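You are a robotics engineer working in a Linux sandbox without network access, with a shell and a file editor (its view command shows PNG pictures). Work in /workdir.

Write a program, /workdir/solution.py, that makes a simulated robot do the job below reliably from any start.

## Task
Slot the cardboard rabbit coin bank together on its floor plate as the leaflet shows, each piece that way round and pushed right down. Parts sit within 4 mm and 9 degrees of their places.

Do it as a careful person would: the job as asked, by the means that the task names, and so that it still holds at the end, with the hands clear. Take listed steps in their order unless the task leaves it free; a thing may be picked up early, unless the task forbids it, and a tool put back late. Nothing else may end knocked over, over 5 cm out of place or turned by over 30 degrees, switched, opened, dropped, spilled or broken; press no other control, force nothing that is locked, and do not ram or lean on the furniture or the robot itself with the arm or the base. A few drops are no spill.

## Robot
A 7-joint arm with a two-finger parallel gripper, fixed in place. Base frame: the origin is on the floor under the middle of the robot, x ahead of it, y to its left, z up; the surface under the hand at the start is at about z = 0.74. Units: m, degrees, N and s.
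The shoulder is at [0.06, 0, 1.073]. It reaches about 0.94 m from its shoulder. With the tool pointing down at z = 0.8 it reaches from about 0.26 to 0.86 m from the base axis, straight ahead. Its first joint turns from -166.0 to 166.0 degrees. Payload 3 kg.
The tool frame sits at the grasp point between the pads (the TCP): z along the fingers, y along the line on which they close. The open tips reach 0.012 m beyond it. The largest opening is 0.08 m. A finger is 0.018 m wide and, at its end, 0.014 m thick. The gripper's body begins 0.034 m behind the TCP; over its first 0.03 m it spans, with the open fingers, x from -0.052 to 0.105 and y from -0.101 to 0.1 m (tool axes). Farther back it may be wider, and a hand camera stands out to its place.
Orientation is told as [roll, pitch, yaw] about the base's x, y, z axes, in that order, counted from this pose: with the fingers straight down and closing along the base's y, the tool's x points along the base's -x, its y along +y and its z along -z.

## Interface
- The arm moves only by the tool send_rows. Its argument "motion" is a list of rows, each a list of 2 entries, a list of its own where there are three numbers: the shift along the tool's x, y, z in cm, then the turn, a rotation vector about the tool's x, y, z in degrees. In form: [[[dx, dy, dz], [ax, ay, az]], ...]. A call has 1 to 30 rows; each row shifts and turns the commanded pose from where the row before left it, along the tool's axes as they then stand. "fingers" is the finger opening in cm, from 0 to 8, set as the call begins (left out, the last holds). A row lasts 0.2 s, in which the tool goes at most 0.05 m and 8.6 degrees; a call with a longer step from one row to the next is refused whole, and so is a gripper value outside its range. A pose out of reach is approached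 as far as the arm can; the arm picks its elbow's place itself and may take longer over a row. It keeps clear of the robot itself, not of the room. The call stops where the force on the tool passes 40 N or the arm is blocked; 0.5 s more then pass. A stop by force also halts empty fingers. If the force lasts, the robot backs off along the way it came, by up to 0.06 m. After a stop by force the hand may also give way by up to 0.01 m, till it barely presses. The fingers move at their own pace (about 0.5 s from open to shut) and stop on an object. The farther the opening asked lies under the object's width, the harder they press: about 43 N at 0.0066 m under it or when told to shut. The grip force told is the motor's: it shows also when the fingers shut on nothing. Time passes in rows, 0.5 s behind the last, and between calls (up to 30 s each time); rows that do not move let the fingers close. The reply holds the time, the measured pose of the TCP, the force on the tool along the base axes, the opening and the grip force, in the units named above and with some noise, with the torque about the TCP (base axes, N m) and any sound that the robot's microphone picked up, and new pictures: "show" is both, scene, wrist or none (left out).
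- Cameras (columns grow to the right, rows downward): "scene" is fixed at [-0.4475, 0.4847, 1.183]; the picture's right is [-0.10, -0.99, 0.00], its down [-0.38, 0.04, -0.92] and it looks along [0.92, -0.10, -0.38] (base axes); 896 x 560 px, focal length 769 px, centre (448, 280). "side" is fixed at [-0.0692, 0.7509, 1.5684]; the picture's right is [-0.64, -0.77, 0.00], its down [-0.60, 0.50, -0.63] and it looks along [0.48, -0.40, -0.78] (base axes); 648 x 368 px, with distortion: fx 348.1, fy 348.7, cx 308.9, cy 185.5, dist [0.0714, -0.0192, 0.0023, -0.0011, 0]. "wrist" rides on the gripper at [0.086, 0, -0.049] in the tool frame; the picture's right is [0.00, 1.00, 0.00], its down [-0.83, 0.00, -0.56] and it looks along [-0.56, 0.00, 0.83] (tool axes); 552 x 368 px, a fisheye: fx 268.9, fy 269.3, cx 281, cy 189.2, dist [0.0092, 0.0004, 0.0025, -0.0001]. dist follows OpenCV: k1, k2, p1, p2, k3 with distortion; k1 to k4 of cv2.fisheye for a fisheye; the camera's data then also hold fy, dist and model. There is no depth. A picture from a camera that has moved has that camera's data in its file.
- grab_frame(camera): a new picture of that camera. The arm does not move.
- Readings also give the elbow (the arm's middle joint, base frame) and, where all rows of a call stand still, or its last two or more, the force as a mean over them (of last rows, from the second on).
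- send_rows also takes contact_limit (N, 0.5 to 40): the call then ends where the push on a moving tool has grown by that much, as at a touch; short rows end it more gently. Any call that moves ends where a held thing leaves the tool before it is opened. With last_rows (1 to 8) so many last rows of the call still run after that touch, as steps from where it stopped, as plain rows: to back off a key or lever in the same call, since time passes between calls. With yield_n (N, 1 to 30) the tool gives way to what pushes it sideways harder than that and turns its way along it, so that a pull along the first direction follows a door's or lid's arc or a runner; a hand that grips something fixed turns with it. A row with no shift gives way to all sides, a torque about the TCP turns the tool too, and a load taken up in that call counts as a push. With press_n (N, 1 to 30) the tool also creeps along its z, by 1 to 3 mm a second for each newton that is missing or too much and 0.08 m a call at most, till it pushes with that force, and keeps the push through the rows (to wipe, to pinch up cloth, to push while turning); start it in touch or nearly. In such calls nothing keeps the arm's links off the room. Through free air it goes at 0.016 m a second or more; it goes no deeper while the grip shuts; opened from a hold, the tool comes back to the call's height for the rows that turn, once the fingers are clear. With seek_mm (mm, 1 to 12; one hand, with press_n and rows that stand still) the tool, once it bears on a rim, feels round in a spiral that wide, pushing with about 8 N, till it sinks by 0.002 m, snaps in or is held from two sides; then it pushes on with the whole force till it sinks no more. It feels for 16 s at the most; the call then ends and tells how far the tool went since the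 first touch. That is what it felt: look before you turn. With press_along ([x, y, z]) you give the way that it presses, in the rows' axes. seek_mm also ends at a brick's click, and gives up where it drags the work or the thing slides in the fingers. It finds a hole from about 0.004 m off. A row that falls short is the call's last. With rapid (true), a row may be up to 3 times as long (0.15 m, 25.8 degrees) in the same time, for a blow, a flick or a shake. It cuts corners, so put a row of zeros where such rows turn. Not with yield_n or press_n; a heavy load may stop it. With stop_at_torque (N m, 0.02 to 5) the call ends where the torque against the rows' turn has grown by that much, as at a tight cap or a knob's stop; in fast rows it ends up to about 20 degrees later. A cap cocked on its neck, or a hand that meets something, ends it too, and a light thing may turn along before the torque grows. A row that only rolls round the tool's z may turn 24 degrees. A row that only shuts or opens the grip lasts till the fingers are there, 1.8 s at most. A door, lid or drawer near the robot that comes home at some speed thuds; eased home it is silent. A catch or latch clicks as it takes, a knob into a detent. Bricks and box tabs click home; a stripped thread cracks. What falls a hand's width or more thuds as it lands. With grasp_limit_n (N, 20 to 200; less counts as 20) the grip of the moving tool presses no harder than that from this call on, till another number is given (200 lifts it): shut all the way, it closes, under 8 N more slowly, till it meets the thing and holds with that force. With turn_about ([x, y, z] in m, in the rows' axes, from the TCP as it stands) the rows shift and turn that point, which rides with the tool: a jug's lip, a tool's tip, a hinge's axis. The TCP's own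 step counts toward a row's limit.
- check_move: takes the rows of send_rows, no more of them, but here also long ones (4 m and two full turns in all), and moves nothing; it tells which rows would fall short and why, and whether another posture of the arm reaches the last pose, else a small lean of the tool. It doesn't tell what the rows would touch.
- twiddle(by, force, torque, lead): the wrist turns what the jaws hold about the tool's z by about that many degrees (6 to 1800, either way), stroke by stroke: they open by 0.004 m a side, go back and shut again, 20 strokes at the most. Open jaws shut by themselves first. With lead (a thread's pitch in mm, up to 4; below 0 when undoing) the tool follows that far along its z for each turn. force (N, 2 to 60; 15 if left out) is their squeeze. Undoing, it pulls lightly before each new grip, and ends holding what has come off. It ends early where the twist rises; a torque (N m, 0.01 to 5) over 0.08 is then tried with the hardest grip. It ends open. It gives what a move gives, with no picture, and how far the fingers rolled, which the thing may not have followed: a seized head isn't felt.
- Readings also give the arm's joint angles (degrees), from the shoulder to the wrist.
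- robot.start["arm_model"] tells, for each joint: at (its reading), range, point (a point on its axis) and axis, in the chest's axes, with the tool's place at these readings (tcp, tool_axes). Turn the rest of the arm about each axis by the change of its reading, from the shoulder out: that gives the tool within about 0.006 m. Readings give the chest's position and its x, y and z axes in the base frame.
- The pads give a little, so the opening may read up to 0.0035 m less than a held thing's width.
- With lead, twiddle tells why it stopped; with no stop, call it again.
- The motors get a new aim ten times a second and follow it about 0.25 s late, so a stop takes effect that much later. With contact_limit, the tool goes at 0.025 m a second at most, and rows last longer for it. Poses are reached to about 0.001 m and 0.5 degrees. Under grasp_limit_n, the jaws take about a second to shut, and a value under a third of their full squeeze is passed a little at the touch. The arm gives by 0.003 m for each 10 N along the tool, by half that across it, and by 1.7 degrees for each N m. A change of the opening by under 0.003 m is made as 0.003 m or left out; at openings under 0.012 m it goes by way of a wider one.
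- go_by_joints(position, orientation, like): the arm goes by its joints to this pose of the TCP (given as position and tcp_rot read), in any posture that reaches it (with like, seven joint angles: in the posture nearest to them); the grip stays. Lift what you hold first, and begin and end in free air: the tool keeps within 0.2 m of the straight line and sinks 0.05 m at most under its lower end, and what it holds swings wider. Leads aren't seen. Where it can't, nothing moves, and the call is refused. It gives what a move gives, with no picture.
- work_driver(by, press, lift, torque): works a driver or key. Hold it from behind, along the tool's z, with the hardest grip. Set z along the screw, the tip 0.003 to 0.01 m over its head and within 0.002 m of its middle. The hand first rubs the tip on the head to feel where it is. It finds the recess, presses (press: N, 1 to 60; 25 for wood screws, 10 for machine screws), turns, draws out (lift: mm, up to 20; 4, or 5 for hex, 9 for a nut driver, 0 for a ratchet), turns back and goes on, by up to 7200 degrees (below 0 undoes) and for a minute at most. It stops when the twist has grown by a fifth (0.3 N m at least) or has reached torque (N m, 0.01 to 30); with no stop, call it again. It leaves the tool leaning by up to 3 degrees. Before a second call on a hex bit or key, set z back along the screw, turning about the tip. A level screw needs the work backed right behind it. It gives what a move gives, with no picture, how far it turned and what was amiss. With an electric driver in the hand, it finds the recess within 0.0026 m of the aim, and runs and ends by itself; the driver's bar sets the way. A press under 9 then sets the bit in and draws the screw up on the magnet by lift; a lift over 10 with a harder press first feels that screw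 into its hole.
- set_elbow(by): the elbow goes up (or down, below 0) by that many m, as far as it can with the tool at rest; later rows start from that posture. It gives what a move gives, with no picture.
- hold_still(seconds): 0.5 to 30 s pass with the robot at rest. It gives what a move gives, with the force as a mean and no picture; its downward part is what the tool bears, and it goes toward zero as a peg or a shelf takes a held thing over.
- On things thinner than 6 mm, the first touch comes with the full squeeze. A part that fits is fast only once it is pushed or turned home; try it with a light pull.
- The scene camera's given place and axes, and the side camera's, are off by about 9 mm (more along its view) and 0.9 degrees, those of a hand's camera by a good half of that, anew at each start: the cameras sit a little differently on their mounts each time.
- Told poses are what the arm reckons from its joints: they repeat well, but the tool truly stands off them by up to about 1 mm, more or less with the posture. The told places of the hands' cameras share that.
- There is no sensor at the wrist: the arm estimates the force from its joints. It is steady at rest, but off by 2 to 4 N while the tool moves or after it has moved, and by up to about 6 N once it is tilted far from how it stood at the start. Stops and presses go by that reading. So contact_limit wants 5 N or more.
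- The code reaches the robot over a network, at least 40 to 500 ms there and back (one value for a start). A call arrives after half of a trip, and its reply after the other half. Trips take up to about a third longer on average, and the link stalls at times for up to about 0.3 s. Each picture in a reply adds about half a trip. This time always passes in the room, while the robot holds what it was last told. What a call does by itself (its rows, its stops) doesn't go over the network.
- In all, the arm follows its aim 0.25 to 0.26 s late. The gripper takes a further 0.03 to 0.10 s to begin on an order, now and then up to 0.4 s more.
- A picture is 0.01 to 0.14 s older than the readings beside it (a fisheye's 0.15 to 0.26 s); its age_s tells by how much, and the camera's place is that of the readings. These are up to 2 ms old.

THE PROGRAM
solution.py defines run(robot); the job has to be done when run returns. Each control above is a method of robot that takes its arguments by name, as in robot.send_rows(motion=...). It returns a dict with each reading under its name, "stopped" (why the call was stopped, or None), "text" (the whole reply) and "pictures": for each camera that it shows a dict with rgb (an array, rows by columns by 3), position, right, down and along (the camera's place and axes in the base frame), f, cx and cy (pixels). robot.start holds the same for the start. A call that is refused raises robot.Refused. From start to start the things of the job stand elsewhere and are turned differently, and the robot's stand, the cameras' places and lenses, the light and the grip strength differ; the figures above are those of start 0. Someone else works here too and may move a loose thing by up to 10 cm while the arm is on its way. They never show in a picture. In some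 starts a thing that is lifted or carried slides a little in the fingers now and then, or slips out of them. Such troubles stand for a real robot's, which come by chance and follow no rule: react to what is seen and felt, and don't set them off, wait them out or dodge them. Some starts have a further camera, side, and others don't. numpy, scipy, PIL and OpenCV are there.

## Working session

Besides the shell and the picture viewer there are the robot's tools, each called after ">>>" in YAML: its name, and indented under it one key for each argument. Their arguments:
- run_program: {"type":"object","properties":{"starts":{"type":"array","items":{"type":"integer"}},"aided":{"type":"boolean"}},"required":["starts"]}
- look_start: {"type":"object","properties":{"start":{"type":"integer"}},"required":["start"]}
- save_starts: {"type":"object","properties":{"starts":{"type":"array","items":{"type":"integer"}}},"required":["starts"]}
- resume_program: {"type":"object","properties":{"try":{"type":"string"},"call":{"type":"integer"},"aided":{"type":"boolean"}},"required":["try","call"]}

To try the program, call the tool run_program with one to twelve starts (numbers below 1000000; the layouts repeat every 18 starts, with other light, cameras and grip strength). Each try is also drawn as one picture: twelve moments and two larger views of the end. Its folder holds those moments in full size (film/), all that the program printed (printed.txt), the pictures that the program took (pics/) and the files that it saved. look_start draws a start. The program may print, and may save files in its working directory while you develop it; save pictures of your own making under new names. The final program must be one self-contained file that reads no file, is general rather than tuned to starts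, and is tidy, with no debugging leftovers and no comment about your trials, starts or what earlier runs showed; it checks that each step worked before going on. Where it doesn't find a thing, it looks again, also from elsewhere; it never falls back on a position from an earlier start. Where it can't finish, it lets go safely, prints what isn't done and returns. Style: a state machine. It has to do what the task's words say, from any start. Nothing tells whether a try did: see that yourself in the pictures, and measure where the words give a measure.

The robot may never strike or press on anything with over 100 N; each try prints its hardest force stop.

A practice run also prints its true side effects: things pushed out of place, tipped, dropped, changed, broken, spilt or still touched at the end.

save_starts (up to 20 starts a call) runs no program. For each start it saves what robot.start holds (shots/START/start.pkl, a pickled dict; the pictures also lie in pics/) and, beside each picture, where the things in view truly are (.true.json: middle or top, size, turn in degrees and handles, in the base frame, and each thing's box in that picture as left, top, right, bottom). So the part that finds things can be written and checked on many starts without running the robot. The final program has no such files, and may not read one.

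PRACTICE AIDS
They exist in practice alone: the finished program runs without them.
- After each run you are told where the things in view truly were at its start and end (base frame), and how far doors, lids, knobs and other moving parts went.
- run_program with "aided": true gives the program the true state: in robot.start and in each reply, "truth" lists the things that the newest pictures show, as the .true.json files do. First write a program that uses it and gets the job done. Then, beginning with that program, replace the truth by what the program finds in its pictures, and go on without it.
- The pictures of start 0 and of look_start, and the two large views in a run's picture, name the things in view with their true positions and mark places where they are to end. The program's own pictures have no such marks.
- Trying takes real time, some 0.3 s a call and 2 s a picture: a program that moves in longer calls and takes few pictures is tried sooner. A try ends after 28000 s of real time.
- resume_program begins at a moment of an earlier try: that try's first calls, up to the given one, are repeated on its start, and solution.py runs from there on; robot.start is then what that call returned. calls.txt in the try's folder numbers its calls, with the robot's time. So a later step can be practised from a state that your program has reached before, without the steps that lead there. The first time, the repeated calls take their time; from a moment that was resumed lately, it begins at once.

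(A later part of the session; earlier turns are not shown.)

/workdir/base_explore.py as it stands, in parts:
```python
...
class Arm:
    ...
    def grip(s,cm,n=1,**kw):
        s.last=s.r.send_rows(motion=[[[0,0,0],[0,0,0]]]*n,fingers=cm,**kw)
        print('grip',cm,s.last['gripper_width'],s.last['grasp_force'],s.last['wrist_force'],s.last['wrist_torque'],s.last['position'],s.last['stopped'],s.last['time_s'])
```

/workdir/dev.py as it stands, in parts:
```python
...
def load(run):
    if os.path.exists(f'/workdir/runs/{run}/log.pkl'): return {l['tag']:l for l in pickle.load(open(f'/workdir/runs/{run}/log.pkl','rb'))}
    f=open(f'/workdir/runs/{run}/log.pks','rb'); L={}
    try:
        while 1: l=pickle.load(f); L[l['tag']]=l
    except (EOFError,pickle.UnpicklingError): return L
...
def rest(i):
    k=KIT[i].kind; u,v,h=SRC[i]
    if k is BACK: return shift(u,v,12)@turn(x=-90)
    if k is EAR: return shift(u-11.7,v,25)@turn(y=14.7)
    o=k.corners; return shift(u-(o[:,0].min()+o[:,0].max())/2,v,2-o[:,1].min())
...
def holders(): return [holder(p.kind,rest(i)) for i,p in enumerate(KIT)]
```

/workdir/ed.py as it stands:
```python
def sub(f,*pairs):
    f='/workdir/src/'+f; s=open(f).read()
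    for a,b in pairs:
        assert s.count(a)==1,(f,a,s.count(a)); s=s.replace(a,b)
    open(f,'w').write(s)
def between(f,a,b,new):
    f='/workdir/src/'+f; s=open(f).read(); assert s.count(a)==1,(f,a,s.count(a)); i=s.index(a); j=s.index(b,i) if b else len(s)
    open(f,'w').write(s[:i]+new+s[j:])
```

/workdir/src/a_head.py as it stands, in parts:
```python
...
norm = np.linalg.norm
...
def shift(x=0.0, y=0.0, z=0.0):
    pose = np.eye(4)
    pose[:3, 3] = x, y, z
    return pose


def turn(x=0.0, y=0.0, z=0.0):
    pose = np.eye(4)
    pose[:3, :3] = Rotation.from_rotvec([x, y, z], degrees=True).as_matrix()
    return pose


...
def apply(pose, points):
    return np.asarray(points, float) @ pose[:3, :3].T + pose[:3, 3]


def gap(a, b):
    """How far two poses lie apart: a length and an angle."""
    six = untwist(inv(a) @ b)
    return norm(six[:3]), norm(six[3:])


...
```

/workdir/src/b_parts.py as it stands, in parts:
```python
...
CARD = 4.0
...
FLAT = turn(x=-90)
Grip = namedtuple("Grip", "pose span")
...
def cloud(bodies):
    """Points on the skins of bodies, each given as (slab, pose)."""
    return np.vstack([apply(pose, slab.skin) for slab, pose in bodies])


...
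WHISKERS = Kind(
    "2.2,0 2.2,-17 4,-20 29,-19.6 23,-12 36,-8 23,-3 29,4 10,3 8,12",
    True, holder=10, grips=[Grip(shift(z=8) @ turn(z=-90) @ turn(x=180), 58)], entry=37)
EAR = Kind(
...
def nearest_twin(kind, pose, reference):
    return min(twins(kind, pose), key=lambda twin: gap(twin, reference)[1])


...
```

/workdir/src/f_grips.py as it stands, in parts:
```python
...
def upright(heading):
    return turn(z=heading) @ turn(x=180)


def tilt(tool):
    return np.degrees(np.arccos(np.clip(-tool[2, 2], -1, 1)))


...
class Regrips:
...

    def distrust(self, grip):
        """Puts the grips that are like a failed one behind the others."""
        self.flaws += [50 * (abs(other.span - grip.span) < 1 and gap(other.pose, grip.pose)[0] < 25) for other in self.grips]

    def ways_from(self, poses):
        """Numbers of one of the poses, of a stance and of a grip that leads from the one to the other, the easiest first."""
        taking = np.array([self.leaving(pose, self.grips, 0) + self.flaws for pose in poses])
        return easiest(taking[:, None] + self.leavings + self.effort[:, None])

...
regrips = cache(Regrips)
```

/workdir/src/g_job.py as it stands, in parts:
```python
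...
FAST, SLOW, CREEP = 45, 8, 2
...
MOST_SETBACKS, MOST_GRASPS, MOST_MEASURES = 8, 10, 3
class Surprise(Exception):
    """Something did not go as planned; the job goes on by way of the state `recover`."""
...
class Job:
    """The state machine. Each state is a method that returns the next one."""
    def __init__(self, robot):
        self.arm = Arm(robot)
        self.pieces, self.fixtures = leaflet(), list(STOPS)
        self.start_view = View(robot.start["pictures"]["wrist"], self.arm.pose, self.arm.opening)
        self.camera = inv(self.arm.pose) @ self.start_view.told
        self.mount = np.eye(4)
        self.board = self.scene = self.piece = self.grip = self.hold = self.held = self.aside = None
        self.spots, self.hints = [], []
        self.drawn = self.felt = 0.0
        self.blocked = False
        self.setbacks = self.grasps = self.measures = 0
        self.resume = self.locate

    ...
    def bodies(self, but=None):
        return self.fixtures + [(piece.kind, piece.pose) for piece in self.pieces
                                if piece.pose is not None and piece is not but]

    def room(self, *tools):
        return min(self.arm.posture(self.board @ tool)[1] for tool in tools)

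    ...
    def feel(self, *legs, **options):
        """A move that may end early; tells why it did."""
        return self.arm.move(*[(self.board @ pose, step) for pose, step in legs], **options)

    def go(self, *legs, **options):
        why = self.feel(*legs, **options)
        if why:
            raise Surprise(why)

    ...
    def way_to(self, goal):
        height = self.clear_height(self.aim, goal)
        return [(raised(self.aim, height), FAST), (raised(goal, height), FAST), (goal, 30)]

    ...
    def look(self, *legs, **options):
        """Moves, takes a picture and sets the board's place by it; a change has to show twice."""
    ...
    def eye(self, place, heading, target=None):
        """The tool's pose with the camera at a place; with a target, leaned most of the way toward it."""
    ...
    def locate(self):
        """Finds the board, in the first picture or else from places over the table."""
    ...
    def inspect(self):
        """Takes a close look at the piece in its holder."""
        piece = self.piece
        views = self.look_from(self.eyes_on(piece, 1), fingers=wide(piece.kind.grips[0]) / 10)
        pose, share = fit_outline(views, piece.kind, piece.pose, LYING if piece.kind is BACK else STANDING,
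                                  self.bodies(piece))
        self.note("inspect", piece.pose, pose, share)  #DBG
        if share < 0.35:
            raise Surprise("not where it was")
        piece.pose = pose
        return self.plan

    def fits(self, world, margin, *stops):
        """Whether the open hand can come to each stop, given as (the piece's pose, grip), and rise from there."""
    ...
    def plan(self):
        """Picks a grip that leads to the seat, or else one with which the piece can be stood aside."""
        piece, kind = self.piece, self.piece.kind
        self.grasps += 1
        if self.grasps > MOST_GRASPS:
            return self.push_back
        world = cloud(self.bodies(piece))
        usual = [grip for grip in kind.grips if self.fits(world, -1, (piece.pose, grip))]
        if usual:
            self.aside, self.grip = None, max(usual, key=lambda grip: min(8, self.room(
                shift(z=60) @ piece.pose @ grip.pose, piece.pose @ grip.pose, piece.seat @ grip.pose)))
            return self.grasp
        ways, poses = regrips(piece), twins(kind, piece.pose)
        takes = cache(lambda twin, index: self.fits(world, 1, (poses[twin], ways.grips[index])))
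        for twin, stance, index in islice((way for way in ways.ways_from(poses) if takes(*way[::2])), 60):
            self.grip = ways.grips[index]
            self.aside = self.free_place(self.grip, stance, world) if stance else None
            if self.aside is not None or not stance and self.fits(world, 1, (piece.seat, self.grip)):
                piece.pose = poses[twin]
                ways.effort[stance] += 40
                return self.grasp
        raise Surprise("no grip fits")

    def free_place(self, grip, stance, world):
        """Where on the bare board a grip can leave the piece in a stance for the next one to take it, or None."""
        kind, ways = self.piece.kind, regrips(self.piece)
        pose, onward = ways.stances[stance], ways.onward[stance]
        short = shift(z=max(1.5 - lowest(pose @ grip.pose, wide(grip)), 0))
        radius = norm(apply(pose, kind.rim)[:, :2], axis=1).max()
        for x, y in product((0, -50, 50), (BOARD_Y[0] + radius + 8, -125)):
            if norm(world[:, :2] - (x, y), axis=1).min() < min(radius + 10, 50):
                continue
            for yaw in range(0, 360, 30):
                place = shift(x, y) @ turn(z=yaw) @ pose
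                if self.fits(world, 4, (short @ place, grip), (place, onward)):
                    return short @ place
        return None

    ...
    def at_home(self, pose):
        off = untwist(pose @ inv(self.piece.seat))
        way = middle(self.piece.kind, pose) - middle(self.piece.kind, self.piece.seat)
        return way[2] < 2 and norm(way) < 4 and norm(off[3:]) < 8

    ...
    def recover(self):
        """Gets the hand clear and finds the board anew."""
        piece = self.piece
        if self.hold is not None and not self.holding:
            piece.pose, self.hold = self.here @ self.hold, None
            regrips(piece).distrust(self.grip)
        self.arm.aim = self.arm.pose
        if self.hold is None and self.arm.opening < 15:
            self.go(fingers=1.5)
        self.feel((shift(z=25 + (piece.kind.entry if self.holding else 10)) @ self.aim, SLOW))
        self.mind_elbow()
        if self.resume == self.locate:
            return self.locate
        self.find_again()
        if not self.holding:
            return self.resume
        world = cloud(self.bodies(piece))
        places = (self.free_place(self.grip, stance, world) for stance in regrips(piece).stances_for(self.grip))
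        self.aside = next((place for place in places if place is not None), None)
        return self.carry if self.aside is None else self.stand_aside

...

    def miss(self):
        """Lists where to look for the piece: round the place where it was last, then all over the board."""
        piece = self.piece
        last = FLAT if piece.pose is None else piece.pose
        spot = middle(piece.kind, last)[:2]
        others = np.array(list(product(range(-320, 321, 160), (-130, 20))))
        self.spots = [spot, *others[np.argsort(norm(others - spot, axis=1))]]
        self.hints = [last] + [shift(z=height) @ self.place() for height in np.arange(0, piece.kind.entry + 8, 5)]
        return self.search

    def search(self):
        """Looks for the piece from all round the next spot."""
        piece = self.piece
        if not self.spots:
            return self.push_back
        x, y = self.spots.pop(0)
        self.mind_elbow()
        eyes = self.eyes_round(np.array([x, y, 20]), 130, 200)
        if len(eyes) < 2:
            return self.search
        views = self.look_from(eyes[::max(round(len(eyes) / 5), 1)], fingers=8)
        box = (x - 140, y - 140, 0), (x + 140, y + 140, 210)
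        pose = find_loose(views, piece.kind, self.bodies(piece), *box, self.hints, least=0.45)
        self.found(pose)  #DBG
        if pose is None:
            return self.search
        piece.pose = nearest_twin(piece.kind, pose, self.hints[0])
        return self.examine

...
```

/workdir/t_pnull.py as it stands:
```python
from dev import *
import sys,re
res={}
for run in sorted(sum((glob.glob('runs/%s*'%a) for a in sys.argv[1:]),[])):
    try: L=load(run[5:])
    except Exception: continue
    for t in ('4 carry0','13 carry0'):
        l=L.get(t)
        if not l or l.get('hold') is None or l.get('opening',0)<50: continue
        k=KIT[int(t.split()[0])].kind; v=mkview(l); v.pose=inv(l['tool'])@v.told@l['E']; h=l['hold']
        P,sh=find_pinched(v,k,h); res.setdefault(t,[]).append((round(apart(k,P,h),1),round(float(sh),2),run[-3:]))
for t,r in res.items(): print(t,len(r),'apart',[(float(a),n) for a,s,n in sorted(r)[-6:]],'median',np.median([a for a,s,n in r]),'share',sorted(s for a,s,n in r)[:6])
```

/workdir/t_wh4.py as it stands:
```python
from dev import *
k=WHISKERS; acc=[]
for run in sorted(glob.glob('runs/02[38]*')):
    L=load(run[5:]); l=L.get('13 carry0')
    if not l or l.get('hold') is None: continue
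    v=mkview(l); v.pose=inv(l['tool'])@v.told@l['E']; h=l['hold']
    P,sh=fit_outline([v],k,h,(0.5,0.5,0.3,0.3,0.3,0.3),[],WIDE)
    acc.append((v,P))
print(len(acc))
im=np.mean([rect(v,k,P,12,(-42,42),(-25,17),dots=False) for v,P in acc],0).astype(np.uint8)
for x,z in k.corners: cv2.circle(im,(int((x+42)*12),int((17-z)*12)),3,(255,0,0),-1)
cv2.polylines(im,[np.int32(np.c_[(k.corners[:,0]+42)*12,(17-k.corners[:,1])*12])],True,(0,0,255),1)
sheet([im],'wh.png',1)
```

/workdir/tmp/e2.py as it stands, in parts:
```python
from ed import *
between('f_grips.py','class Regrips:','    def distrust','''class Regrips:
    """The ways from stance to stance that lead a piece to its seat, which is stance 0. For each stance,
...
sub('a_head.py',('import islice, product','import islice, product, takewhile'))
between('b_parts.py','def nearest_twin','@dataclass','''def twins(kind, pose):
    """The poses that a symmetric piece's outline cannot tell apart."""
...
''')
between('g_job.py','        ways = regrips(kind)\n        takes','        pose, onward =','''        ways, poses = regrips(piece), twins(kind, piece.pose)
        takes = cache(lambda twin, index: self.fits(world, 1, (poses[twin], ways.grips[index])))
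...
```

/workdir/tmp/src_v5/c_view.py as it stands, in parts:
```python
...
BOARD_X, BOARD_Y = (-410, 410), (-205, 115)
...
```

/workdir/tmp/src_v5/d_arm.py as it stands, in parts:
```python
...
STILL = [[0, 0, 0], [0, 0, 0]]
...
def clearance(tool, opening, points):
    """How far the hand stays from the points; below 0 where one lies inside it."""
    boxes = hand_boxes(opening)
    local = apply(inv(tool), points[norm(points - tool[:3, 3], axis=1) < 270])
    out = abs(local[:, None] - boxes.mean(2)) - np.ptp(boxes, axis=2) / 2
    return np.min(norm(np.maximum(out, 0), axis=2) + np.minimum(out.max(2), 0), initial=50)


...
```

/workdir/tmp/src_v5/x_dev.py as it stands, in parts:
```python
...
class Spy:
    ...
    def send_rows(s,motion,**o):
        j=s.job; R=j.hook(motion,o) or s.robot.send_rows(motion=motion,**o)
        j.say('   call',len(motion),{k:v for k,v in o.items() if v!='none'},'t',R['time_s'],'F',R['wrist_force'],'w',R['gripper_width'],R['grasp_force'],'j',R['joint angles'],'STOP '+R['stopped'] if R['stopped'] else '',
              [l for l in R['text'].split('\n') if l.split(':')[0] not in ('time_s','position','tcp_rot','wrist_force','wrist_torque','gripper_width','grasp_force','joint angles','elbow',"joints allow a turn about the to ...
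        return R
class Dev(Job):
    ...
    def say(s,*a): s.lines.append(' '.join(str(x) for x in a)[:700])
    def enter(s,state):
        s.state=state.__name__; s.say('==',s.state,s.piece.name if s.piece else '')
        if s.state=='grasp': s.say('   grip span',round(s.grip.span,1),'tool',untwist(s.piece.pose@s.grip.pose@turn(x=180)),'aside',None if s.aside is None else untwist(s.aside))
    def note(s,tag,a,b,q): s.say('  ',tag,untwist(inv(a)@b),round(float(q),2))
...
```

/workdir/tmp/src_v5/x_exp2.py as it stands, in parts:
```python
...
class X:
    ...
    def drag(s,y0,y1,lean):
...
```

View /workdir/v/wh.png

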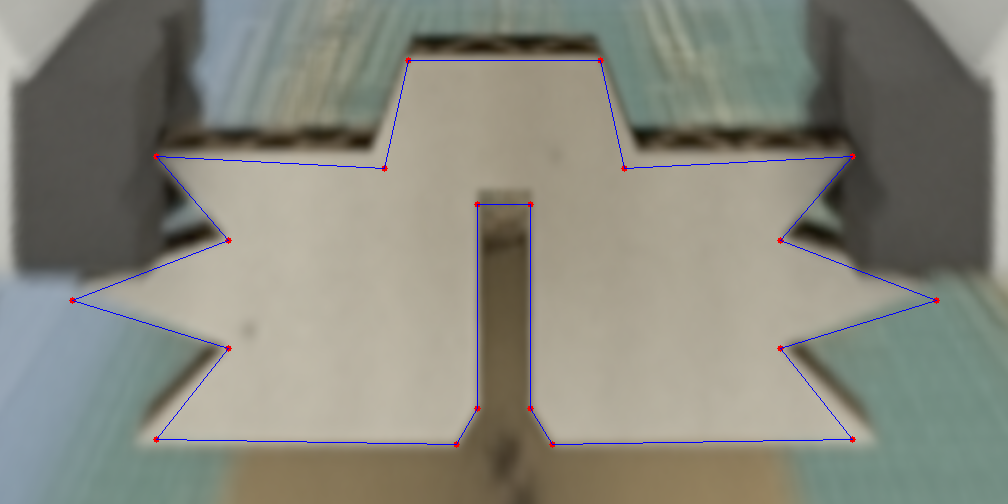

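```bash
cd /workdir; cat > tmp/e3.py <<'E'
from ed import *
sub('b_parts.py',('"2.2,0 2.2,-17 4,-20 29,-19.6 23,-12 36,-8 23,-3 29,4 10,3 8,12"','"2.2,0 2.2,-18.2 4,-21.2 30.8,-21.2 23,-13.3 36,-8.4 23.2,-3.4 29.1,3.4 11,3.4 8.1,11.3"'),
("Grip(shift(z=8) @ turn(z=-90) @ turn(x=180), 58)], entry=37)","Grip(shift(z=7) @ turn(z=-90) @ turn(x=180), 58)], entry=38)"))
sub('g_job.py',
('''                ways.effort[stance] += 40
                return self.grasp
        raise Surprise("no grip fits")
''','''                ways.distrust(self.grip, stance)
                return self.grasp
        return self.drag
'''),
("            regrips(piece).distrust(self.grip)\n",""),
('''        for x, y in product((0, -50, 50), (BOARD_Y[0] + radius + 8, -125)):
''','''        for y, x in product((-138, BOARD_Y[0] + radius + 8, -120), (0, -50, 50)):
'''),
('''            for yaw in range(0, 360, 30):
                place''','''            for yaw in (90, 270, 60, 120, 240, 300, 30, 150, 210, 330, 0, 180):
                place'''),
('''    def miss(self):''','''    def drag(self):
        """Draws a piece that no grip can take toward the open board, under the shut fingertips."""
        piece = self.piece
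        world = cloud(self.bodies(piece))
        touch, way = next(((touch, way) for way in ways_out(piece.kind, piece.pose, world)[:12]
                           for touch in touches(piece.kind, piece.pose)
                           if self.passes(world, touch, way)), (None, None))
        if touch is None:
            raise Surprise("no finger gets at it")
        self.note("drag", np.eye(4), shift(*way), tilt(touch))  #DBG
        self.look(*self.way_to(touch @ shift(z=-40)), fingers=0)
        self.feel((touch @ shift(z=-10), 5), (shift(z=-12) @ touch, CREEP), contact_limit=6)
        self.note("touch", touch, self.here, 0)  #DBG
        pressed = shift(z=-1.5) @ self.here
        self.feel((pressed, CREEP), (shift(*way) @ pressed, 4), contact_limit=14)
        piece.pose = shift(*(self.here - pressed)[:3, 3]) @ piece.pose
        self.go((self.aim @ shift(z=-40), SLOW))
        return self.miss

    def passes(self, world, touch, way):
        """Whether the shut hand can come to a touch, go a way from there and rise at its end."""
        tools = [shift(*part * way) @ touch @ shift(z=-back) for part, back in ((0, 0), (0.3, 0), (0.6, 0), (1, 0), (0, 20), (0, 40), (1, 40))]
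        return all(clearance(tool, 0, world) > 1.5 for tool in tools) and self.room(tools[0], tools[3]) > 1

    def miss(self):'''),
('''        self.hints = [last] +''','''        self.doubts = []
        self.hints = [last] +'''),
("self.spots, self.hints = [], []","self.spots, self.hints, self.doubts = [], [], []"),
('''        if not self.spots:
            return self.push_back
''','''        if not self.spots:
            share, piece.pose = max(self.doubts, key=lambda doubt: doubt[0], default=(0, piece.pose))
            return self.plan if share > 0.33 else self.push_back
'''),
('''        if share < 0.35:
            piece.pose = self.hints[0]
            return self.search
        piece.pose = pose
        return self.verify if self.at_home(nearest_twin(kind, pose, piece.seat)) else self.plan
''','''        home = self.at_home(nearest_twin(kind, pose, piece.seat))
        if share < (0.35 if home else 0.5):
            self.doubts.append((share, pose))
            piece.pose = self.hints[0]
            return self.search
        piece.pose = pose
        return self.verify if home else self.plan
'''))
between('f_grips.py','    def distrust','    def ways_from','''    def distrust(self, grip, stance):
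        """Puts a way that has been tried, and the grips like its grip, behind the others."""
        self.effort[stance] += 40
        self.flaws += [30 * (abs(other.span - grip.span) < 1 and gap(other.pose, grip.pose)[0] < 25) for other in self.grips]

''')
open('/workdir/src/f_grips.py','a').write('''

def ways_out(kind, pose, world):
    """Level shifts that take a piece clear of other bodies and keep it on the board, the best first."""
    skin = apply(pose, kind.skin[::2])
    higher, around = KDTree(world[world[:, 2] > skin[:, 2].min() + 1.5]), KDTree(world[:, :2])
    least = min(higher.query(skin)[0].min(), 3) - 0.7
    options = []
    for bearing in range(0, 360, 15):
        for length in range(6, 121, 6):
            way = apply(turn(z=bearing), (length, 0, 0))
            moved = skin + way
            on_board = (moved[:, :2] > (BOARD_X[0], BOARD_Y[0])) & (moved[:, :2] < (BOARD_X[1], BOARD_Y[1]))
            if higher.query(moved)[0].min() < least - 1.5 * (length < 10):
                break
            if length % 18 == 0 and on_board.all():
                free = np.minimum(around.query(moved[:, :2])[0], 40)
                options.append((free.mean() + free.min() - 0.1 * length, way))
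    return [way for _, way in sorted(options, key=lambda option: -option[0])]


def touches(kind, pose):
    """Tool poses in which the shut fingertips bear on a piece from above, the most upright and central first."""
    skin = apply(pose, kind.skin)
    spots = apply(pose, kind.inside[np.argsort(norm(kind.inside - kind.centre, axis=1))]) + (0, 0, CARD / 2)
    for lean, spot in product((0, -25, -45), spots[np.linspace(0, len(spots) - 1, 8).astype(int)]):
        for heading in range(0, 360, 30):
            touch = shift(*spot) @ turn(z=heading) @ turn(y=lean) @ upright(0) @ shift(-9 * np.sign(lean), 0, -12)
            if clearance(touch, 0, skin) > -3:
                yield touch
''')
E
PYTHONPATH=. python tmp/e3.py; python t_wh4.py; python t_pnull.py 01 02; cat > t_drag.py <<'E'
from dev import *
import sys,time,types
r=types.SimpleNamespace(start=pickle.load(open('shots/328/start.pkl','rb')))
j=Job(r); j.locate(); j.fixtures+=holders()
flat=lambda k,x,y,z,a:shift(x,y,z+2)@turn(z=a)@FLAT@shift(*-k.centre)
for i,P in [(13,(-72,0,8,90)),(13,(66,0,8,90)),(13,(10,-48,8,0)),(8,(10,48,8,0)),(13,(-110,0,0,90)),(8,(-200,-120,0,0))]:
    for n,p in enumerate(j.pieces[1:]): p.pose=p.seat if n<i else rest(n)
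    p=j.piece=j.pieces[i+1]; k=p.kind; p.pose=flat(k,*P); j.grasps=0; t=time.time()
    s=j.plan().__name__; t1=time.time()-t; W=cloud(j.bodies(p)); ws=ways_out(k,p.pose,W)
    o=next(((tilt(a).round(),b.round()) for b in ws[:12] for a in touches(k,p.pose) if j.passes(W,a,b)),None)
    print(p.name,P,s,round(t1),len(ws),o,round(time.time()-t-t1),flush=True)
E
python t_drag.py
```

```text
13
4 carry0 52 apart [(1.7, '404'), (2.1, '316'), (2.9, 'rt4'), (3.4, '207'), (5.2, '409'), (5.9, '406')] median 0.8500000000000001 share [0.58, 0.64, 0.69, 0.74, 0.76, 0.76]
13 carry0 29 apart [(1.8, '404'), (1.9, 't37'), (2.0, 't16'), (2.0, '401'), (2.6, '103'), (3.2, '411')] median 1.3 share [0.79, 0.8, 0.82, 0.83, 0.84, 0.85]
whiskers (-72, 0, 8, 90) drag 29 32 None 54
whiskers (66, 0, 8, 90) drag 16 53 None 58
whiskers (10, -48, 8, 0) drag 16 57 None 59
far paw (10, 48, 8, 0) drag 24 22 None 59
whiskers (-110, 0, 0, 90) drag 7 75 None 56
far paw (-200, -120, 0, 0) grasp 1 106 (np.float64(0.0), array([108.,   0.,   0.])) 0
```

```bash
cd /workdir; cat > t_drag2.py <<'E'
from dev import *
import sys,time,types
r=types.SimpleNamespace(start=pickle.load(open('shots/328/start.pkl','rb')))
j=Job(r); j.locate(); j.fixtures+=holders()
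flat=lambda k,x,y,z,a:shift(x,y,z+2)@turn(z=a)@FLAT@shift(*-k.centre)
for i,P in [(13,(-72,0,8,90)),(13,(66,0,8,90)),(13,(10,-48,8,0)),(8,(10,48,8,0)),(13,(-110,0,0,90)),(13,(115,0,0,90)),(13,(0,-90,0,0)),(13,(0,92,0,0))]:
    for n,p in enumerate(j.pieces[1:]): p.pose=p.seat if n<i else rest(n)
    p=j.piece=j.pieces[i+1]; k=p.kind; p.pose=flat(k,*P); W=cloud(j.bodies(p)); out=[]
    W=W[(W[:,2]>P[2]+2)]
    spots=apply(p.pose,k.inside)[::4]+(0,0,2)
    for lean in (25,0,-25,-40,-52):
        c=[]
        for s in spots:
            for h in range(0,360,15):
                t=shift(*s)@turn(z=h)@turn(y=lean)@upright(0)@shift(-9*np.sign(lean),0,-12)
                c.append((clearance(t,0,W[::2]),h,t))
        c.sort(key=lambda x:-x[0]); out.append('%d: %.0f h%d room %.0f'%(lean,c[0][0],c[0][1],j.room(c[0][2])))
    print(p.name,P,' | '.join(out),flush=True)
E
python t_drag2.py
```

```text
whiskers (-72, 0, 8, 90) 25: -9 h195 room 4 | 0: -21 h90 room 39 | -25: -12 h15 room 45 | -40: -13 h45 room 50 | -52: -1 h15 room 42
whiskers (66, 0, 8, 90) 25: -6 h345 room 52 | 0: -11 h135 room -13 | -25: -3 h210 room 24 | -40: 2 h180 room 35 | -52: -2 h210 room -90
whiskers (10, -48, 8, 0) 25: -3 h300 room 33 | 0: -9 h105 room 15 | -25: 1 h105 room 15 | -40: 3 h120 room 12 | -52: 5 h105 room -12
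far paw (10, 48, 8, 0) 25: 5 h90 room -90 | 0: -8 h270 room 25 | -25: 5 h270 room -90 | -40: 16 h270 room -90 | -52: 16 h270 room -90
whiskers (-110, 0, 0, 90) 25: 3 h225 room 23 | 0: -10 h180 room 16 | -25: -2 h330 room 26 | -40: -0 h330 room -90 | -52: -0 h345 room -90
whiskers (115, 0, 0, 90) 25: 3 h0 room 48 | 0: 2 h225 room 44 | -25: 1 h180 room 48 | -40: 7 h105 room 12 | -52: 1 h270 room -90
whiskers (0, -90, 0, 0) 25: 16 h270 room 21 | 0: 11 h285 room 59 | -25: 14 h105 room 22 | -40: 19 h90 room -3 | -52: 22 h75 room -17
whiskers (0, 92, 0, 0) 25: 20 h90 room -90 | 0: 7 h75 room 1 | -25: 14 h270 room -90 | -40: 23 h270 room -90 | -52: 27 h270 room -90
```

```bash
cd /workdir; cat > tmp/e4.py <<'E'
from ed import *
between('f_grips.py','def touches(',None,'''def touches(kind, pose, world):
    """Tool poses in which the shut fingertips bear on a piece from above and meet nothing else, the best first."""
    skin, options = apply(pose, kind.skin[::2]), []
    for spot, lean, heading in product(kind.inside[::len(kind.inside) // 9], (0, 25, -25, -42), range(0, 360, 15)):
        touch = (shift(*apply(pose, spot) + (0, 0, CARD / 2)) @ turn(z=heading) @ turn(y=lean)
                 @ upright(0) @ shift(-9 * np.sign(lean), 0, -12))
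        if clearance(touch, 0, skin) > -3:
            free = clearance(touch, 0, world)
            options += [(min(free, 6) - abs(lean) / 20 - norm(spot - kind.centre) / 8, touch)] * int(free > 0.5)
    return [touch for _, touch in sorted(options, key=lambda option: -option[0])]
''')
between('g_job.py','        world = cloud(self.bodies(piece))\n        touch, way','        if touch is None','''        world = cloud(self.bodies(piece))
        options = product(ways_out(piece.kind, piece.pose, world)[:15],
                          islice((touch for touch in touches(piece.kind, piece.pose, world[::2]) if self.room(touch) > 3), 20))
        way, touch = next((option for option in options if self.passes(world, *option)), (None, None))
''')
between('g_job.py','    def passes(','    def miss(','''    def passes(self, world, way, touch):
        """Whether the shut hand can come to a touch, go a way from there and draw back at its end."""
        tools = [shift(*part * way) @ touch @ shift(z=-back)
                 for part, back in ((0.3, 0), (1, 0), (0.6, 0), (0, 20), (0, 40), (1, 40))]
        return all(clearance(tool, 0, world) > 0.5 for tool in tools) and self.room(*tools[1::3]) > 1

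''')
E
PYTHONPATH=. python tmp/e4.py; python t_drag.py; cat > src/x_drop.py <<'E'

class Trial(Dev):
    def __init__(s,robot):
        super().__init__(robot); seed=int(abs(robot.start['position'][0]*1e4)+robot.start['pictures']['wrist']['rgb'].sum())
        s.rng=np.random.default_rng(seed+SALT); s.res=[]; s.setup()
    def run(s):
        state=s.locate
        while state:
            s.enter(state)
            try: state=state()
            except Surprise as e:
                s.say('!!',e); s.res.append(str(e)[:14]); s.setbacks+=1
                state=s.recover if s.setbacks<=MOST_SETBACKS else s.push_back
            if state in (s.stand_aside,s.drag): s.res.append(state.__name__[-5:].strip('_'))
            if state==s.push_back and s.piece is not None and not s.piece.seated:
                s.res.append('GAVE UP')
                if s.holding or any(s.piece.name in p.into for p in s.pieces): break
                s.piece.seated=True; s.piece.pose=shift(0,900)@FLAT; state=s.choose
        print(' '.join(s.res).replace('stopped in row','stop')); print('undone',[p.name for p in s.pieces if not p.seated][:1])
class Drop(Trial):
    """lets chosen pieces fall once during the carry"""
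    def setup(s): s.todo=set(s.rng.choice([5,6,7,8,9,10,11,12,13,15,16,1,2,3],DROPS,replace=False).tolist())|{14}
    def hook(s,motion,o):
        if s.state!='carry' or s.pieces.index(s.piece) not in s.todo or len(motion)<12: return None
        s.todo.discard(s.pieces.index(s.piece)); n=int(s.rng.integers(5,len(motion)-5)); s.res.append('| %s %d/%d'%(s.piece.name,n,len(motion)))
        s.real.send_rows(motion=motion[:n]); s.real.send_rows(motion=motion[n:n+3],fingers=min(s.grip.span+30,80)/10)
        R=dict(s.real.send_rows(motion=[STILL]*3,fingers=0)); R['stopped']='.'; return R
DROPS=2; SALT=0
MAKE=Drop
E
sh build_dev.sh src/x_drop.py
```

```text
Traceback (most recent call last):
  File "/workdir/t_drag.py", line 10, in <module>
    o=next(((tilt(a).round(),b.round()) for b in ws[:12] for a in touches(k,p.pose) if j.passes(W,a,b)),None)
  File "/workdir/t_drag.py", line 10, in <genexpr>
    o=next(((tilt(a).round(),b.round()) for b in ws[:12] for a in touches(k,p.pose) if j.passes(W,a,b)),None)
                                                                  ~~~~~~~^^^^^^^^^^
TypeError: touches() missing 1 required positional argument: 'world'
```

>>> run_program:
  starts: [400,401,402,403,404,405,410,411]
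  aided: true

```text
start 400: the program ran to its end; ended at 1210 s after 334 calls; force stops 0; side effects: none; picture: runs/030_start400/film.png
truly, at the start (base frame, m): rabbit flank middle [0.447, 0.703, 0.789], turned -45.0 degrees; rabbit flank middle [0.344, 0.805, 0.789], turned -45.0 degrees; rabbit chest middle [0.705, 0.445, 0.804], turned -45.0 degrees; rabbit rump middle [0.804, 0.346, 0.797], turned -45.0 degrees; hind foot middle [0.291, 0.519, 0.763], turned -45.0 degrees; hind foot middle [0.221, 0.59, 0.763], turned -45.0 degrees; rabbit tail middle [0.348, 0.575, 0.771], turned -45.0 degrees; front paw middle [0.518, 0.293, 0.768], turned -45.0 degrees; front paw middle [0.581, 0.229, 0.768], turned -45.0 degrees; rabbit carrot middle [0.256, 0.667, 0.763], turned -45.0 degrees; rabbit muzzle middle [0.394, 0.643, 0.788], turned -45.0 degrees; rabbit face middle [0.305, 0.731, 0.783], turned -45.0 degrees; whisker piece middle [0.666, 0.257, 0.765], turned -45.0 degrees; rabbit ear middle [0.648, 0.388, 0.793], turned -45.0 degrees; rabbit ear middle [0.708, 0.328, 0.793], turned -45.0 degrees; slotted rabbit back middle [0.578, 0.346, 0.759], turned -45.0 degrees
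truly, at the end (base frame, m): rabbit flank middle [0.512, 0.504, 0.788], turned -45.0 degrees; rabbit flank middle [0.474, 0.466, 0.788], turned -45.0 degrees; rabbit chest middle [0.462, 0.517, 0.81], turned 45.0 degrees; rabbit rump middle [0.516, 0.462, 0.803], turned -135.0 degrees; hind foot middle [0.488, 0.564, 0.769], turned -45.0 degrees; hind foot middle [0.414, 0.491, 0.769], turned -45.0 degrees; rabbit tail middle [0.527, 0.451, 0.829], turned -45.0 degrees; front paw middle [0.477, 0.553, 0.802], turned -45.0 degrees; front paw middle [0.425, 0.501, 0.802], turned -45.0 degrees; rabbit carrot middle [0.444, 0.533, 0.812], turned 45.0 degrees; rabbit muzzle middle [0.448, 0.531, 0.849], turned -45.0 degrees; rabbit face middle [0.421, 0.543, 0.757], turned -151.0 degrees; whisker piece middle [0.635, 0.227, 0.765], turned -45.0 degrees; rabbit ear middle [0.617, 0.357, 0.793], turned -45.0 degrees; rabbit ear middle [0.678, 0.298, 0.793], turned -45.0 degrees; slotted rabbit back middle [0.489, 0.489, 0.823], turned 135.0 degrees
| chest 9/24 . aside aside | face 16/24 . GAVE UP
undone ['face']
drawn 42.0 probes 0 t 1210.3

start 401: the program ran to its end; ended at 1343 s after 362 calls; force stops 0; side effects: none; picture: runs/030_start401/film.png
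truly, at the start (base frame, m): rabbit flank middle [0.412, 0.738, 0.789], turned -45.0 degrees; rabbit flank middle [0.309, 0.841, 0.789], turned -45.0 degrees; rabbit chest middle [0.67, 0.48, 0.804], turned -45.0 degrees; rabbit rump middle [0.769, 0.381, 0.797], turned -45.0 degrees; hind foot middle [0.256, 0.554, 0.763], turned -45.0 degrees; hind foot middle [0.185, 0.625, 0.763], turned -45.0 degrees; rabbit tail middle [0.313, 0.611, 0.771], turned -45.0 degrees; front paw middle [0.482, 0.328, 0.768], turned -45.0 degrees; front paw middle [0.546, 0.264, 0.768], turned -45.0 degrees; rabbit carrot middle [0.221, 0.703, 0.763], turned -45.0 degrees; rabbit muzzle middle [0.358, 0.678, 0.788], turned -45.0 degrees; rabbit face middle [0.27, 0.767, 0.783], turned -45.0 degrees; whisker piece middle [0.631, 0.293, 0.765], turned -45.0 degrees; rabbit ear middle [0.613, 0.424, 0.793], turned -45.0 degrees; rabbit ear middle [0.673, 0.364, 0.793], turned -45.0 degrees; slotted rabbit back middle [0.542, 0.381, 0.759], turned -45.0 degrees
truly, at the end (base frame, m): rabbit flank middle [0.506, 0.569, 0.788], turned -45.0 degrees; rabbit flank middle [0.468, 0.531, 0.788], turned -45.0 degrees; rabbit chest middle [0.456, 0.581, 0.81], turned -135.0 degrees; rabbit rump middle [0.51, 0.527, 0.803], turned -135.0 degrees; hind foot middle [0.482, 0.629, 0.769], turned -45.0 degrees; hind foot middle [0.408, 0.555, 0.769], turned -45.0 degrees; rabbit tail middle [0.521, 0.516, 0.829], turned -45.0 degrees; front paw middle [0.471, 0.618, 0.802], turned -45.0 degrees; front paw middle [0.419, 0.566, 0.802], turned -45.0 degrees; rabbit carrot middle [0.437, 0.598, 0.812], turned 45.0 degrees; rabbit muzzle middle [0.442, 0.595, 0.849], turned -45.0 degrees;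 rabbit face middle [0.444, 0.592, 0.87], turned -132.0 degrees; whisker piece middle [0.549, 0.408, 0.758], turned -88.0 degrees; rabbit ear middle [0.457, 0.599, 0.916], turned -43.0 degrees; rabbit ear middle [0.435, 0.575, 0.915], turned -43.0 degrees; slotted rabbit back middle [0.482, 0.554, 0.823], turned 135.0 degrees
| chest 7/24 . | far foot 9/20 . | whiskers 12/25 . GAVE UP
undone []
drawn -0.2 probes 0 t 1342.8

start 402: the program ran to its end; ended at 2334 s after 549 calls; force stops 0; side effects: none; picture: runs/030_start402/film.png
truly, at the start (base frame, m): rabbit flank middle [0.447, 0.632, 0.789], turned -45.0 degrees; rabbit flank middle [0.344, 0.735, 0.789], turned -45.0 degrees; rabbit chest middle [0.705, 0.374, 0.804], turned -45.0 degrees; rabbit rump middle [0.804, 0.275, 0.797], turned -45.0 degrees; hind foot middle [0.291, 0.448, 0.763], turned -45.0 degrees; hind foot middle [0.221, 0.519, 0.763], turned -45.0 degrees; rabbit tail middle [0.348, 0.505, 0.771], turned -45.0 degrees; front paw middle [0.518, 0.222, 0.768], turned -45.0 degrees; front paw middle [0.581, 0.158, 0.768], turned -45.0 degrees; rabbit carrot middle [0.256, 0.597, 0.763], turned -45.0 degrees; rabbit muzzle middle [0.394, 0.572, 0.788], turned -45.0 degrees; rabbit face middle [0.305, 0.66, 0.783], turned -45.0 degrees; whisker piece middle [0.666, 0.187, 0.765], turned -45.0 degrees; rabbit ear middle [0.648, 0.318, 0.793], turned -45.0 degrees; rabbit ear middle [0.708, 0.257, 0.793], turned -45.0 degrees; slotted rabbit back middle [0.578, 0.275, 0.759], turned -45.0 degrees
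truly, at the end (base frame, m): rabbit flank middle [0.541, 0.462, 0.788], turned -45.0 degrees; rabbit flank middle [0.502, 0.424, 0.788], turned -45.0 degrees; rabbit chest middle [0.491, 0.474, 0.81], turned -135.0 degrees; rabbit rump middle [0.544, 0.42, 0.803], turned -135.0 degrees; hind foot middle [0.435, 0.345, 0.749], turned -23.0 degrees; hind foot middle [0.442, 0.448, 0.769], turned -41.0 degrees; rabbit tail middle [0.555, 0.409, 0.829], turned -45.0 degrees; front paw middle [0.503, 0.434, 0.838], turned -45.0 degrees; front paw middle [0.58, 0.157, 0.768], turned -45.0 degrees; rabbit carrot middle [0.256, 0.596, 0.763], turned -45.0 degrees; rabbit muzzle middle [0.393, 0.571, 0.788], turned -45.0 degrees; rabbit face middle [0.305, 0.66, 0.783], turned -45.0 degrees; whisker piece middle [0.39, 0.336, 0.763], turned 135.0 degrees; rabbit ear middle [0.647, 0.316, 0.793], turned -45.0 degrees; rabbit ear middle [0.707, 0.256, 0.793], turned -45.0 degrees; slotted rabbit back middle [0.517, 0.447, 0.823], turned 135.0 degrees
| far foot 5/20 . not in the fin not in the fin aside not in the fin not in the fin not in the fin aside not in the fin not in the fin GAVE UP | far paw 12/19 . aside stop GAVE UP
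undone ['far paw']
drawn 0.0 probes 0 t 2334.1

start 403: the program ran to its end; ended at 1115 s after 313 calls; force stops 0; side effects: none; picture: runs/030_start403/film.png
truly, at the start (base frame, m): rabbit flank middle [0.447, 0.632, 0.789], turned -45.0 degrees; rabbit flank middle [0.344, 0.735, 0.789], turned -45.0 degrees; rabbit chest middle [0.705, 0.374, 0.804], turned -45.0 degrees; rabbit rump middle [0.804, 0.275, 0.797], turned -45.0 degrees; hind foot middle [0.291, 0.448, 0.763], turned -45.0 degrees; hind foot middle [0.221, 0.519, 0.763], turned -45.0 degrees; rabbit tail middle [0.348, 0.505, 0.771], turned -45.0 degrees; front paw middle [0.518, 0.222, 0.768], turned -45.0 degrees; front paw middle [0.581, 0.158, 0.768], turned -45.0 degrees; rabbit carrot middle [0.256, 0.597, 0.763], turned -45.0 degrees; rabbit muzzle middle [0.394, 0.572, 0.788], turned -45.0 degrees; rabbit face middle [0.305, 0.66, 0.783], turned -45.0 degrees; whisker piece middle [0.666, 0.187, 0.765], turned -45.0 degrees; rabbit ear middle [0.648, 0.318, 0.793], turned -45.0 degrees; rabbit ear middle [0.708, 0.258, 0.793], turned -45.0 degrees; slotted rabbit back middle [0.578, 0.275, 0.759], turned -45.0 degrees
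truly, at the end (base frame, m): rabbit flank middle [0.541, 0.463, 0.788], turned -45.0 degrees; rabbit flank middle [0.503, 0.424, 0.788], turned -45.0 degrees; rabbit chest middle [0.491, 0.475, 0.81], turned -135.0 degrees; rabbit rump middle [0.545, 0.421, 0.803], turned -135.0 degrees; hind foot middle [0.517, 0.523, 0.769], turned -44.0 degrees; hind foot middle [0.444, 0.449, 0.769], turned -45.0 degrees; rabbit tail middle [0.556, 0.409, 0.83], turned -45.0 degrees; front paw middle [0.507, 0.512, 0.802], turned -45.0 degrees; front paw middle [0.418, 0.348, 0.749], turned 74.0 degrees; rabbit carrot middle [0.256, 0.596, 0.763], turned -45.0 degrees; rabbit muzzle middle [0.394, 0.571, 0.788], turned -45.0 degrees; rabbit face middle [0.306, 0.659, 0.783], turned -45.0 degrees; whisker piece middle [0.666, 0.186, 0.765], turned -45.0 degrees; rabbit ear middle [0.649, 0.317, 0.793], turned -45.0 degrees; rabbit ear middle [0.709, 0.257, 0.793], turned -45.0 degrees; slotted rabbit back middle [0.518, 0.448, 0.823], turned 135.0 degrees
| far flank 10/20 . | near paw 13/20 . aside not in the fin aside not in the fin aside not in the fin not in the fin aside aside GAVE UP
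undone ['near paw']
drawn 0.0 probes 0 t 1114.5

start 404: the program ran to its end; ended at 1936 s after 494 calls; force stops 0; side effects: none; picture: runs/030_start404/film.png
truly, at the start (base frame, m): rabbit flank middle [0.412, 0.667, 0.789], turned -45.0 degrees; rabbit flank middle [0.309, 0.77, 0.789], turned -45.0 degrees; rabbit chest middle [0.67, 0.409, 0.804], turned -45.0 degrees; rabbit rump middle [0.769, 0.31, 0.797], turned -45.0 degrees; hind foot middle [0.256, 0.484, 0.763], turned -45.0 degrees; hind foot middle [0.185, 0.554, 0.763], turned -45.0 degrees; rabbit tail middle [0.313, 0.54, 0.771], turned -45.0 degrees; front paw middle [0.482, 0.257, 0.768], turned -45.0 degrees; front paw middle [0.546, 0.194, 0.768], turned -45.0 degrees; rabbit carrot middle [0.221, 0.632, 0.763], turned -45.0 degrees; rabbit muzzle middle [0.358, 0.608, 0.788], turned -45.0 degrees; rabbit face middle [0.27, 0.696, 0.783], turned -45.0 degrees; whisker piece middle [0.631, 0.222, 0.765], turned -45.0 degrees; rabbit ear middle [0.613, 0.353, 0.793], turned -45.0 degrees; rabbit ear middle [0.673, 0.293, 0.793], turned -45.0 degrees; slotted rabbit back middle [0.542, 0.31, 0.759], turned -45.0 degrees
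truly, at the end (base frame, m): rabbit flank middle [0.505, 0.498, 0.788], turned -44.0 degrees; rabbit flank middle [0.467, 0.46, 0.788], turned -44.0 degrees; rabbit chest middle [0.454, 0.51, 0.81], turned -135.0 degrees; rabbit rump middle [0.509, 0.456, 0.803], turned -135.0 degrees; hind foot middle [0.48, 0.557, 0.769], turned -45.0 degrees; hind foot middle [0.407, 0.484, 0.769], turned -45.0 degrees; rabbit tail middle [0.52, 0.445, 0.829], turned -45.0 degrees; front paw middle [0.47, 0.546, 0.802], turned -45.0 degrees; front paw middle [0.418, 0.494, 0.802], turned -45.0 degrees; rabbit carrot middle [0.436, 0.526, 0.812], turned 45.0 degrees; rabbit muzzle middle [0.441, 0.524, 0.849], turned -48.0 degrees; rabbit face middle [0.444, 0.521, 0.87], turned -136.0 degrees; whisker piece middle [0.427, 0.54, 0.854], turned -137.0 degrees; rabbit ear middle [0.459, 0.528, 0.915], turned -46.0 degrees; rabbit ear middle [0.436, 0.505, 0.915], turned -45.0 degrees; slotted rabbit back middle [0.481, 0.483, 0.823], turned 135.0 degrees
| back 19/30 . not in the fin not in the fin aside | carrot 19/25 . | whiskers 5/25 . not in the fin
undone []
drawn 0.0 probes 0 t 1935.6

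start 405: the program ran to its end; ended at 1313 s after 334 calls; force stops 0; side effects: none; picture: runs/030_start405/film.png
truly, at the start (base frame, m): rabbit flank middle [0.447, 0.632, 0.789], turned -45.0 degrees; rabbit flank middle [0.344, 0.735, 0.789], turned -45.0 degrees; rabbit chest middle [0.705, 0.374, 0.804], turned -45.0 degrees; rabbit rump middle [0.804, 0.275, 0.797], turned -45.0 degrees; hind foot middle [0.291, 0.448, 0.763], turned -45.0 degrees; hind foot middle [0.221, 0.519, 0.763], turned -45.0 degrees; rabbit tail middle [0.348, 0.505, 0.771], turned -45.0 degrees; front paw middle [0.518, 0.222, 0.768], turned -45.0 degrees; front paw middle [0.581, 0.158, 0.768], turned -45.0 degrees; rabbit carrot middle [0.256, 0.597, 0.763], turned -45.0 degrees; rabbit muzzle middle [0.394, 0.572, 0.788], turned -45.0 degrees; rabbit face middle [0.305, 0.66, 0.783], turned -45.0 degrees; whisker piece middle [0.666, 0.187, 0.765], turned -45.0 degrees; rabbit ear middle [0.648, 0.318, 0.793], turned -45.0 degrees; rabbit ear middle [0.708, 0.257, 0.793], turned -45.0 degrees; slotted rabbit back middle [0.578, 0.275, 0.759], turned -45.0 degrees
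truly, at the end (base frame, m): rabbit flank middle [0.541, 0.463, 0.788], turned -45.0 degrees; rabbit flank middle [0.502, 0.425, 0.788], turned -45.0 degrees; rabbit chest middle [0.49, 0.475, 0.81], turned -135.0 degrees; rabbit rump middle [0.544, 0.422, 0.803], turned -135.0 degrees; hind foot middle [0.516, 0.523, 0.769], turned -45.0 degrees; hind foot middle [0.442, 0.45, 0.769], turned -46.0 degrees; rabbit tail middle [0.556, 0.41, 0.83], turned -45.0 degrees; front paw middle [0.505, 0.512, 0.802], turned -45.0 degrees; front paw middle [0.416, 0.349, 0.749], turned 74.0 degrees; rabbit carrot middle [0.256, 0.597, 0.763], turned -45.0 degrees; rabbit muzzle middle [0.394, 0.572, 0.788], turned -45.0 degrees; rabbit face middle [0.305, 0.66, 0.783], turned -45.0 degrees; whisker piece middle [0.666, 0.186, 0.765], turned -45.0 degrees; rabbit ear middle [0.648, 0.317, 0.793], turned -45.0 degrees; rabbit ear middle [0.708, 0.257, 0.793], turned -45.0 degrees; slotted rabbit back middle [0.517, 0.448, 0.823], turned 135.0 degrees
| far paw 8/19 . aside | near paw 7/20 . aside not in the fin aside not in the fin aside not in the fin aside not in the fin aside GAVE UP
undone ['near paw']
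drawn 0.0 probes 0 t 1312.6

start 410: the program ran to its end; ended at 2007 s after 470 calls; force stops 0; side effects: none; picture: runs/030_start410/film.png
truly, at the start (base frame, m): rabbit flank middle [0.447, 0.632, 0.789], turned -45.0 degrees; rabbit flank middle [0.344, 0.735, 0.789], turned -45.0 degrees; rabbit chest middle [0.705, 0.374, 0.804], turned -45.0 degrees; rabbit rump middle [0.804, 0.275, 0.797], turned -45.0 degrees; hind foot middle [0.291, 0.448, 0.763], turned -45.0 degrees; hind foot middle [0.221, 0.519, 0.763], turned -45.0 degrees; rabbit tail middle [0.348, 0.505, 0.771], turned -45.0 degrees; front paw middle [0.518, 0.222, 0.768], turned -45.0 degrees; front paw middle [0.581, 0.158, 0.768], turned -45.0 degrees; rabbit carrot middle [0.256, 0.597, 0.763], turned -45.0 degrees; rabbit muzzle middle [0.394, 0.572, 0.788], turned -45.0 degrees; rabbit face middle [0.305, 0.66, 0.783], turned -45.0 degrees; whisker piece middle [0.666, 0.187, 0.765], turned -45.0 degrees; rabbit ear middle [0.648, 0.318, 0.793], turned -45.0 degrees; rabbit ear middle [0.708, 0.258, 0.793], turned -45.0 degrees; slotted rabbit back middle [0.578, 0.275, 0.759], turned -45.0 degrees
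truly, at the end (base frame, m): rabbit flank middle [0.541, 0.463, 0.788], turned -45.0 degrees; rabbit flank middle [0.503, 0.425, 0.788], turned -45.0 degrees; rabbit chest middle [0.491, 0.475, 0.81], turned -135.0 degrees; rabbit rump middle [0.545, 0.421, 0.803], turned -135.0 degrees; hind foot middle [0.517, 0.523, 0.769], turned -45.0 degrees; hind foot middle [0.29, 0.364, 0.746], turned -102.0 degrees; rabbit tail middle [0.556, 0.41, 0.829], turned -45.0 degrees; front paw middle [0.506, 0.512, 0.802], turned -45.0 degrees; front paw middle [0.454, 0.46, 0.802], turned -45.0 degrees; rabbit carrot middle [0.473, 0.492, 0.812], turned 45.0 degrees; rabbit muzzle middle [0.478, 0.49, 0.849], turned -49.0 degrees; rabbit face middle [0.481, 0.486, 0.87], turned -134.0 degrees; whisker piece middle [0.666, 0.187, 0.765], turned -45.0 degrees; rabbit ear middle [0.495, 0.494, 0.916], turned -43.0 degrees; rabbit ear middle [0.473, 0.47, 0.915], turned -44.0 degrees; slotted rabbit back middle [0.518, 0.448, 0.823], turned 135.0 degrees
| far flank 14/20 . | near foot 7/20 . aside not in the fin not in the fin not in the fin GAVE UP | whiskers 6/25 . GAVE UP
undone []
drawn 0.0 probes 0 t 2006.7

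start 411: the program ran to its end; ended at 2256 s after 568 calls; force stops 0; side effects: none; picture: runs/030_start411/film.png
truly, at the start (base frame, m): rabbit flank middle [0.482, 0.667, 0.789], turned -45.0 degrees; rabbit flank middle [0.38, 0.77, 0.789], turned -45.0 degrees; rabbit chest middle [0.74, 0.409, 0.804], turned -45.0 degrees; rabbit rump middle [0.839, 0.31, 0.797], turned -45.0 degrees; hind foot middle [0.327, 0.484, 0.763], turned -45.0 degrees; hind foot middle [0.256, 0.554, 0.763], turned -45.0 degrees; rabbit tail middle [0.383, 0.54, 0.771], turned -45.0 degrees; front paw middle [0.553, 0.257, 0.768], turned -45.0 degrees; front paw middle [0.617, 0.194, 0.768], turned -45.0 degrees; rabbit carrot middle [0.291, 0.632, 0.763], turned -45.0 degrees; rabbit muzzle middle [0.429, 0.608, 0.788], turned -45.0 degrees; rabbit face middle [0.341, 0.696, 0.783], turned -45.0 degrees; whisker piece middle [0.701, 0.222, 0.765], turned -45.0 degrees; rabbit ear middle [0.684, 0.353, 0.793], turned -45.0 degrees; rabbit ear middle [0.744, 0.293, 0.793], turned -45.0 degrees; slotted rabbit back middle [0.613, 0.31, 0.759], turned -45.0 degrees
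truly, at the end (base frame, m): rabbit flank middle [0.576, 0.499, 0.788], turned -45.0 degrees; rabbit flank middle [0.538, 0.461, 0.788], turned -45.0 degrees; rabbit chest middle [0.525, 0.511, 0.81], turned -135.0 degrees; rabbit rump middle [0.579, 0.457, 0.803], turned -135.0 degrees; hind foot middle [0.551, 0.558, 0.769], turned -44.0 degrees; hind foot middle [0.478, 0.484, 0.769], turned -44.0 degrees; rabbit tail middle [0.591, 0.446, 0.829], turned -45.0 degrees; front paw middle [0.541, 0.548, 0.802], turned -45.0 degrees; front paw middle [0.489, 0.495, 0.802], turned -45.0 degrees; rabbit carrot middle [0.507, 0.527, 0.812], turned 45.0 degrees; rabbit muzzle middle [0.511, 0.525, 0.849], turned -45.0 degrees; rabbit face middle [0.514, 0.522, 0.87], turned -134.0 degrees; whisker piece middle [0.617, 0.326, 0.759], turned -82.0 degrees; rabbit ear middle [0.528, 0.53, 0.915], turned -44.0 degrees; rabbit ear middle [0.506, 0.507, 0.915], turned -42.0 degrees; slotted rabbit back middle [0.552, 0.484, 0.823], turned 135.0 degrees
| near flank 14/21 . aside | carrot 15/25 . drag aside not in the fin aside aside | whiskers 12/26 . drag drag no finger gets GAVE UP
undone []
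drawn -1.0 probes 1 t 2255.4
```

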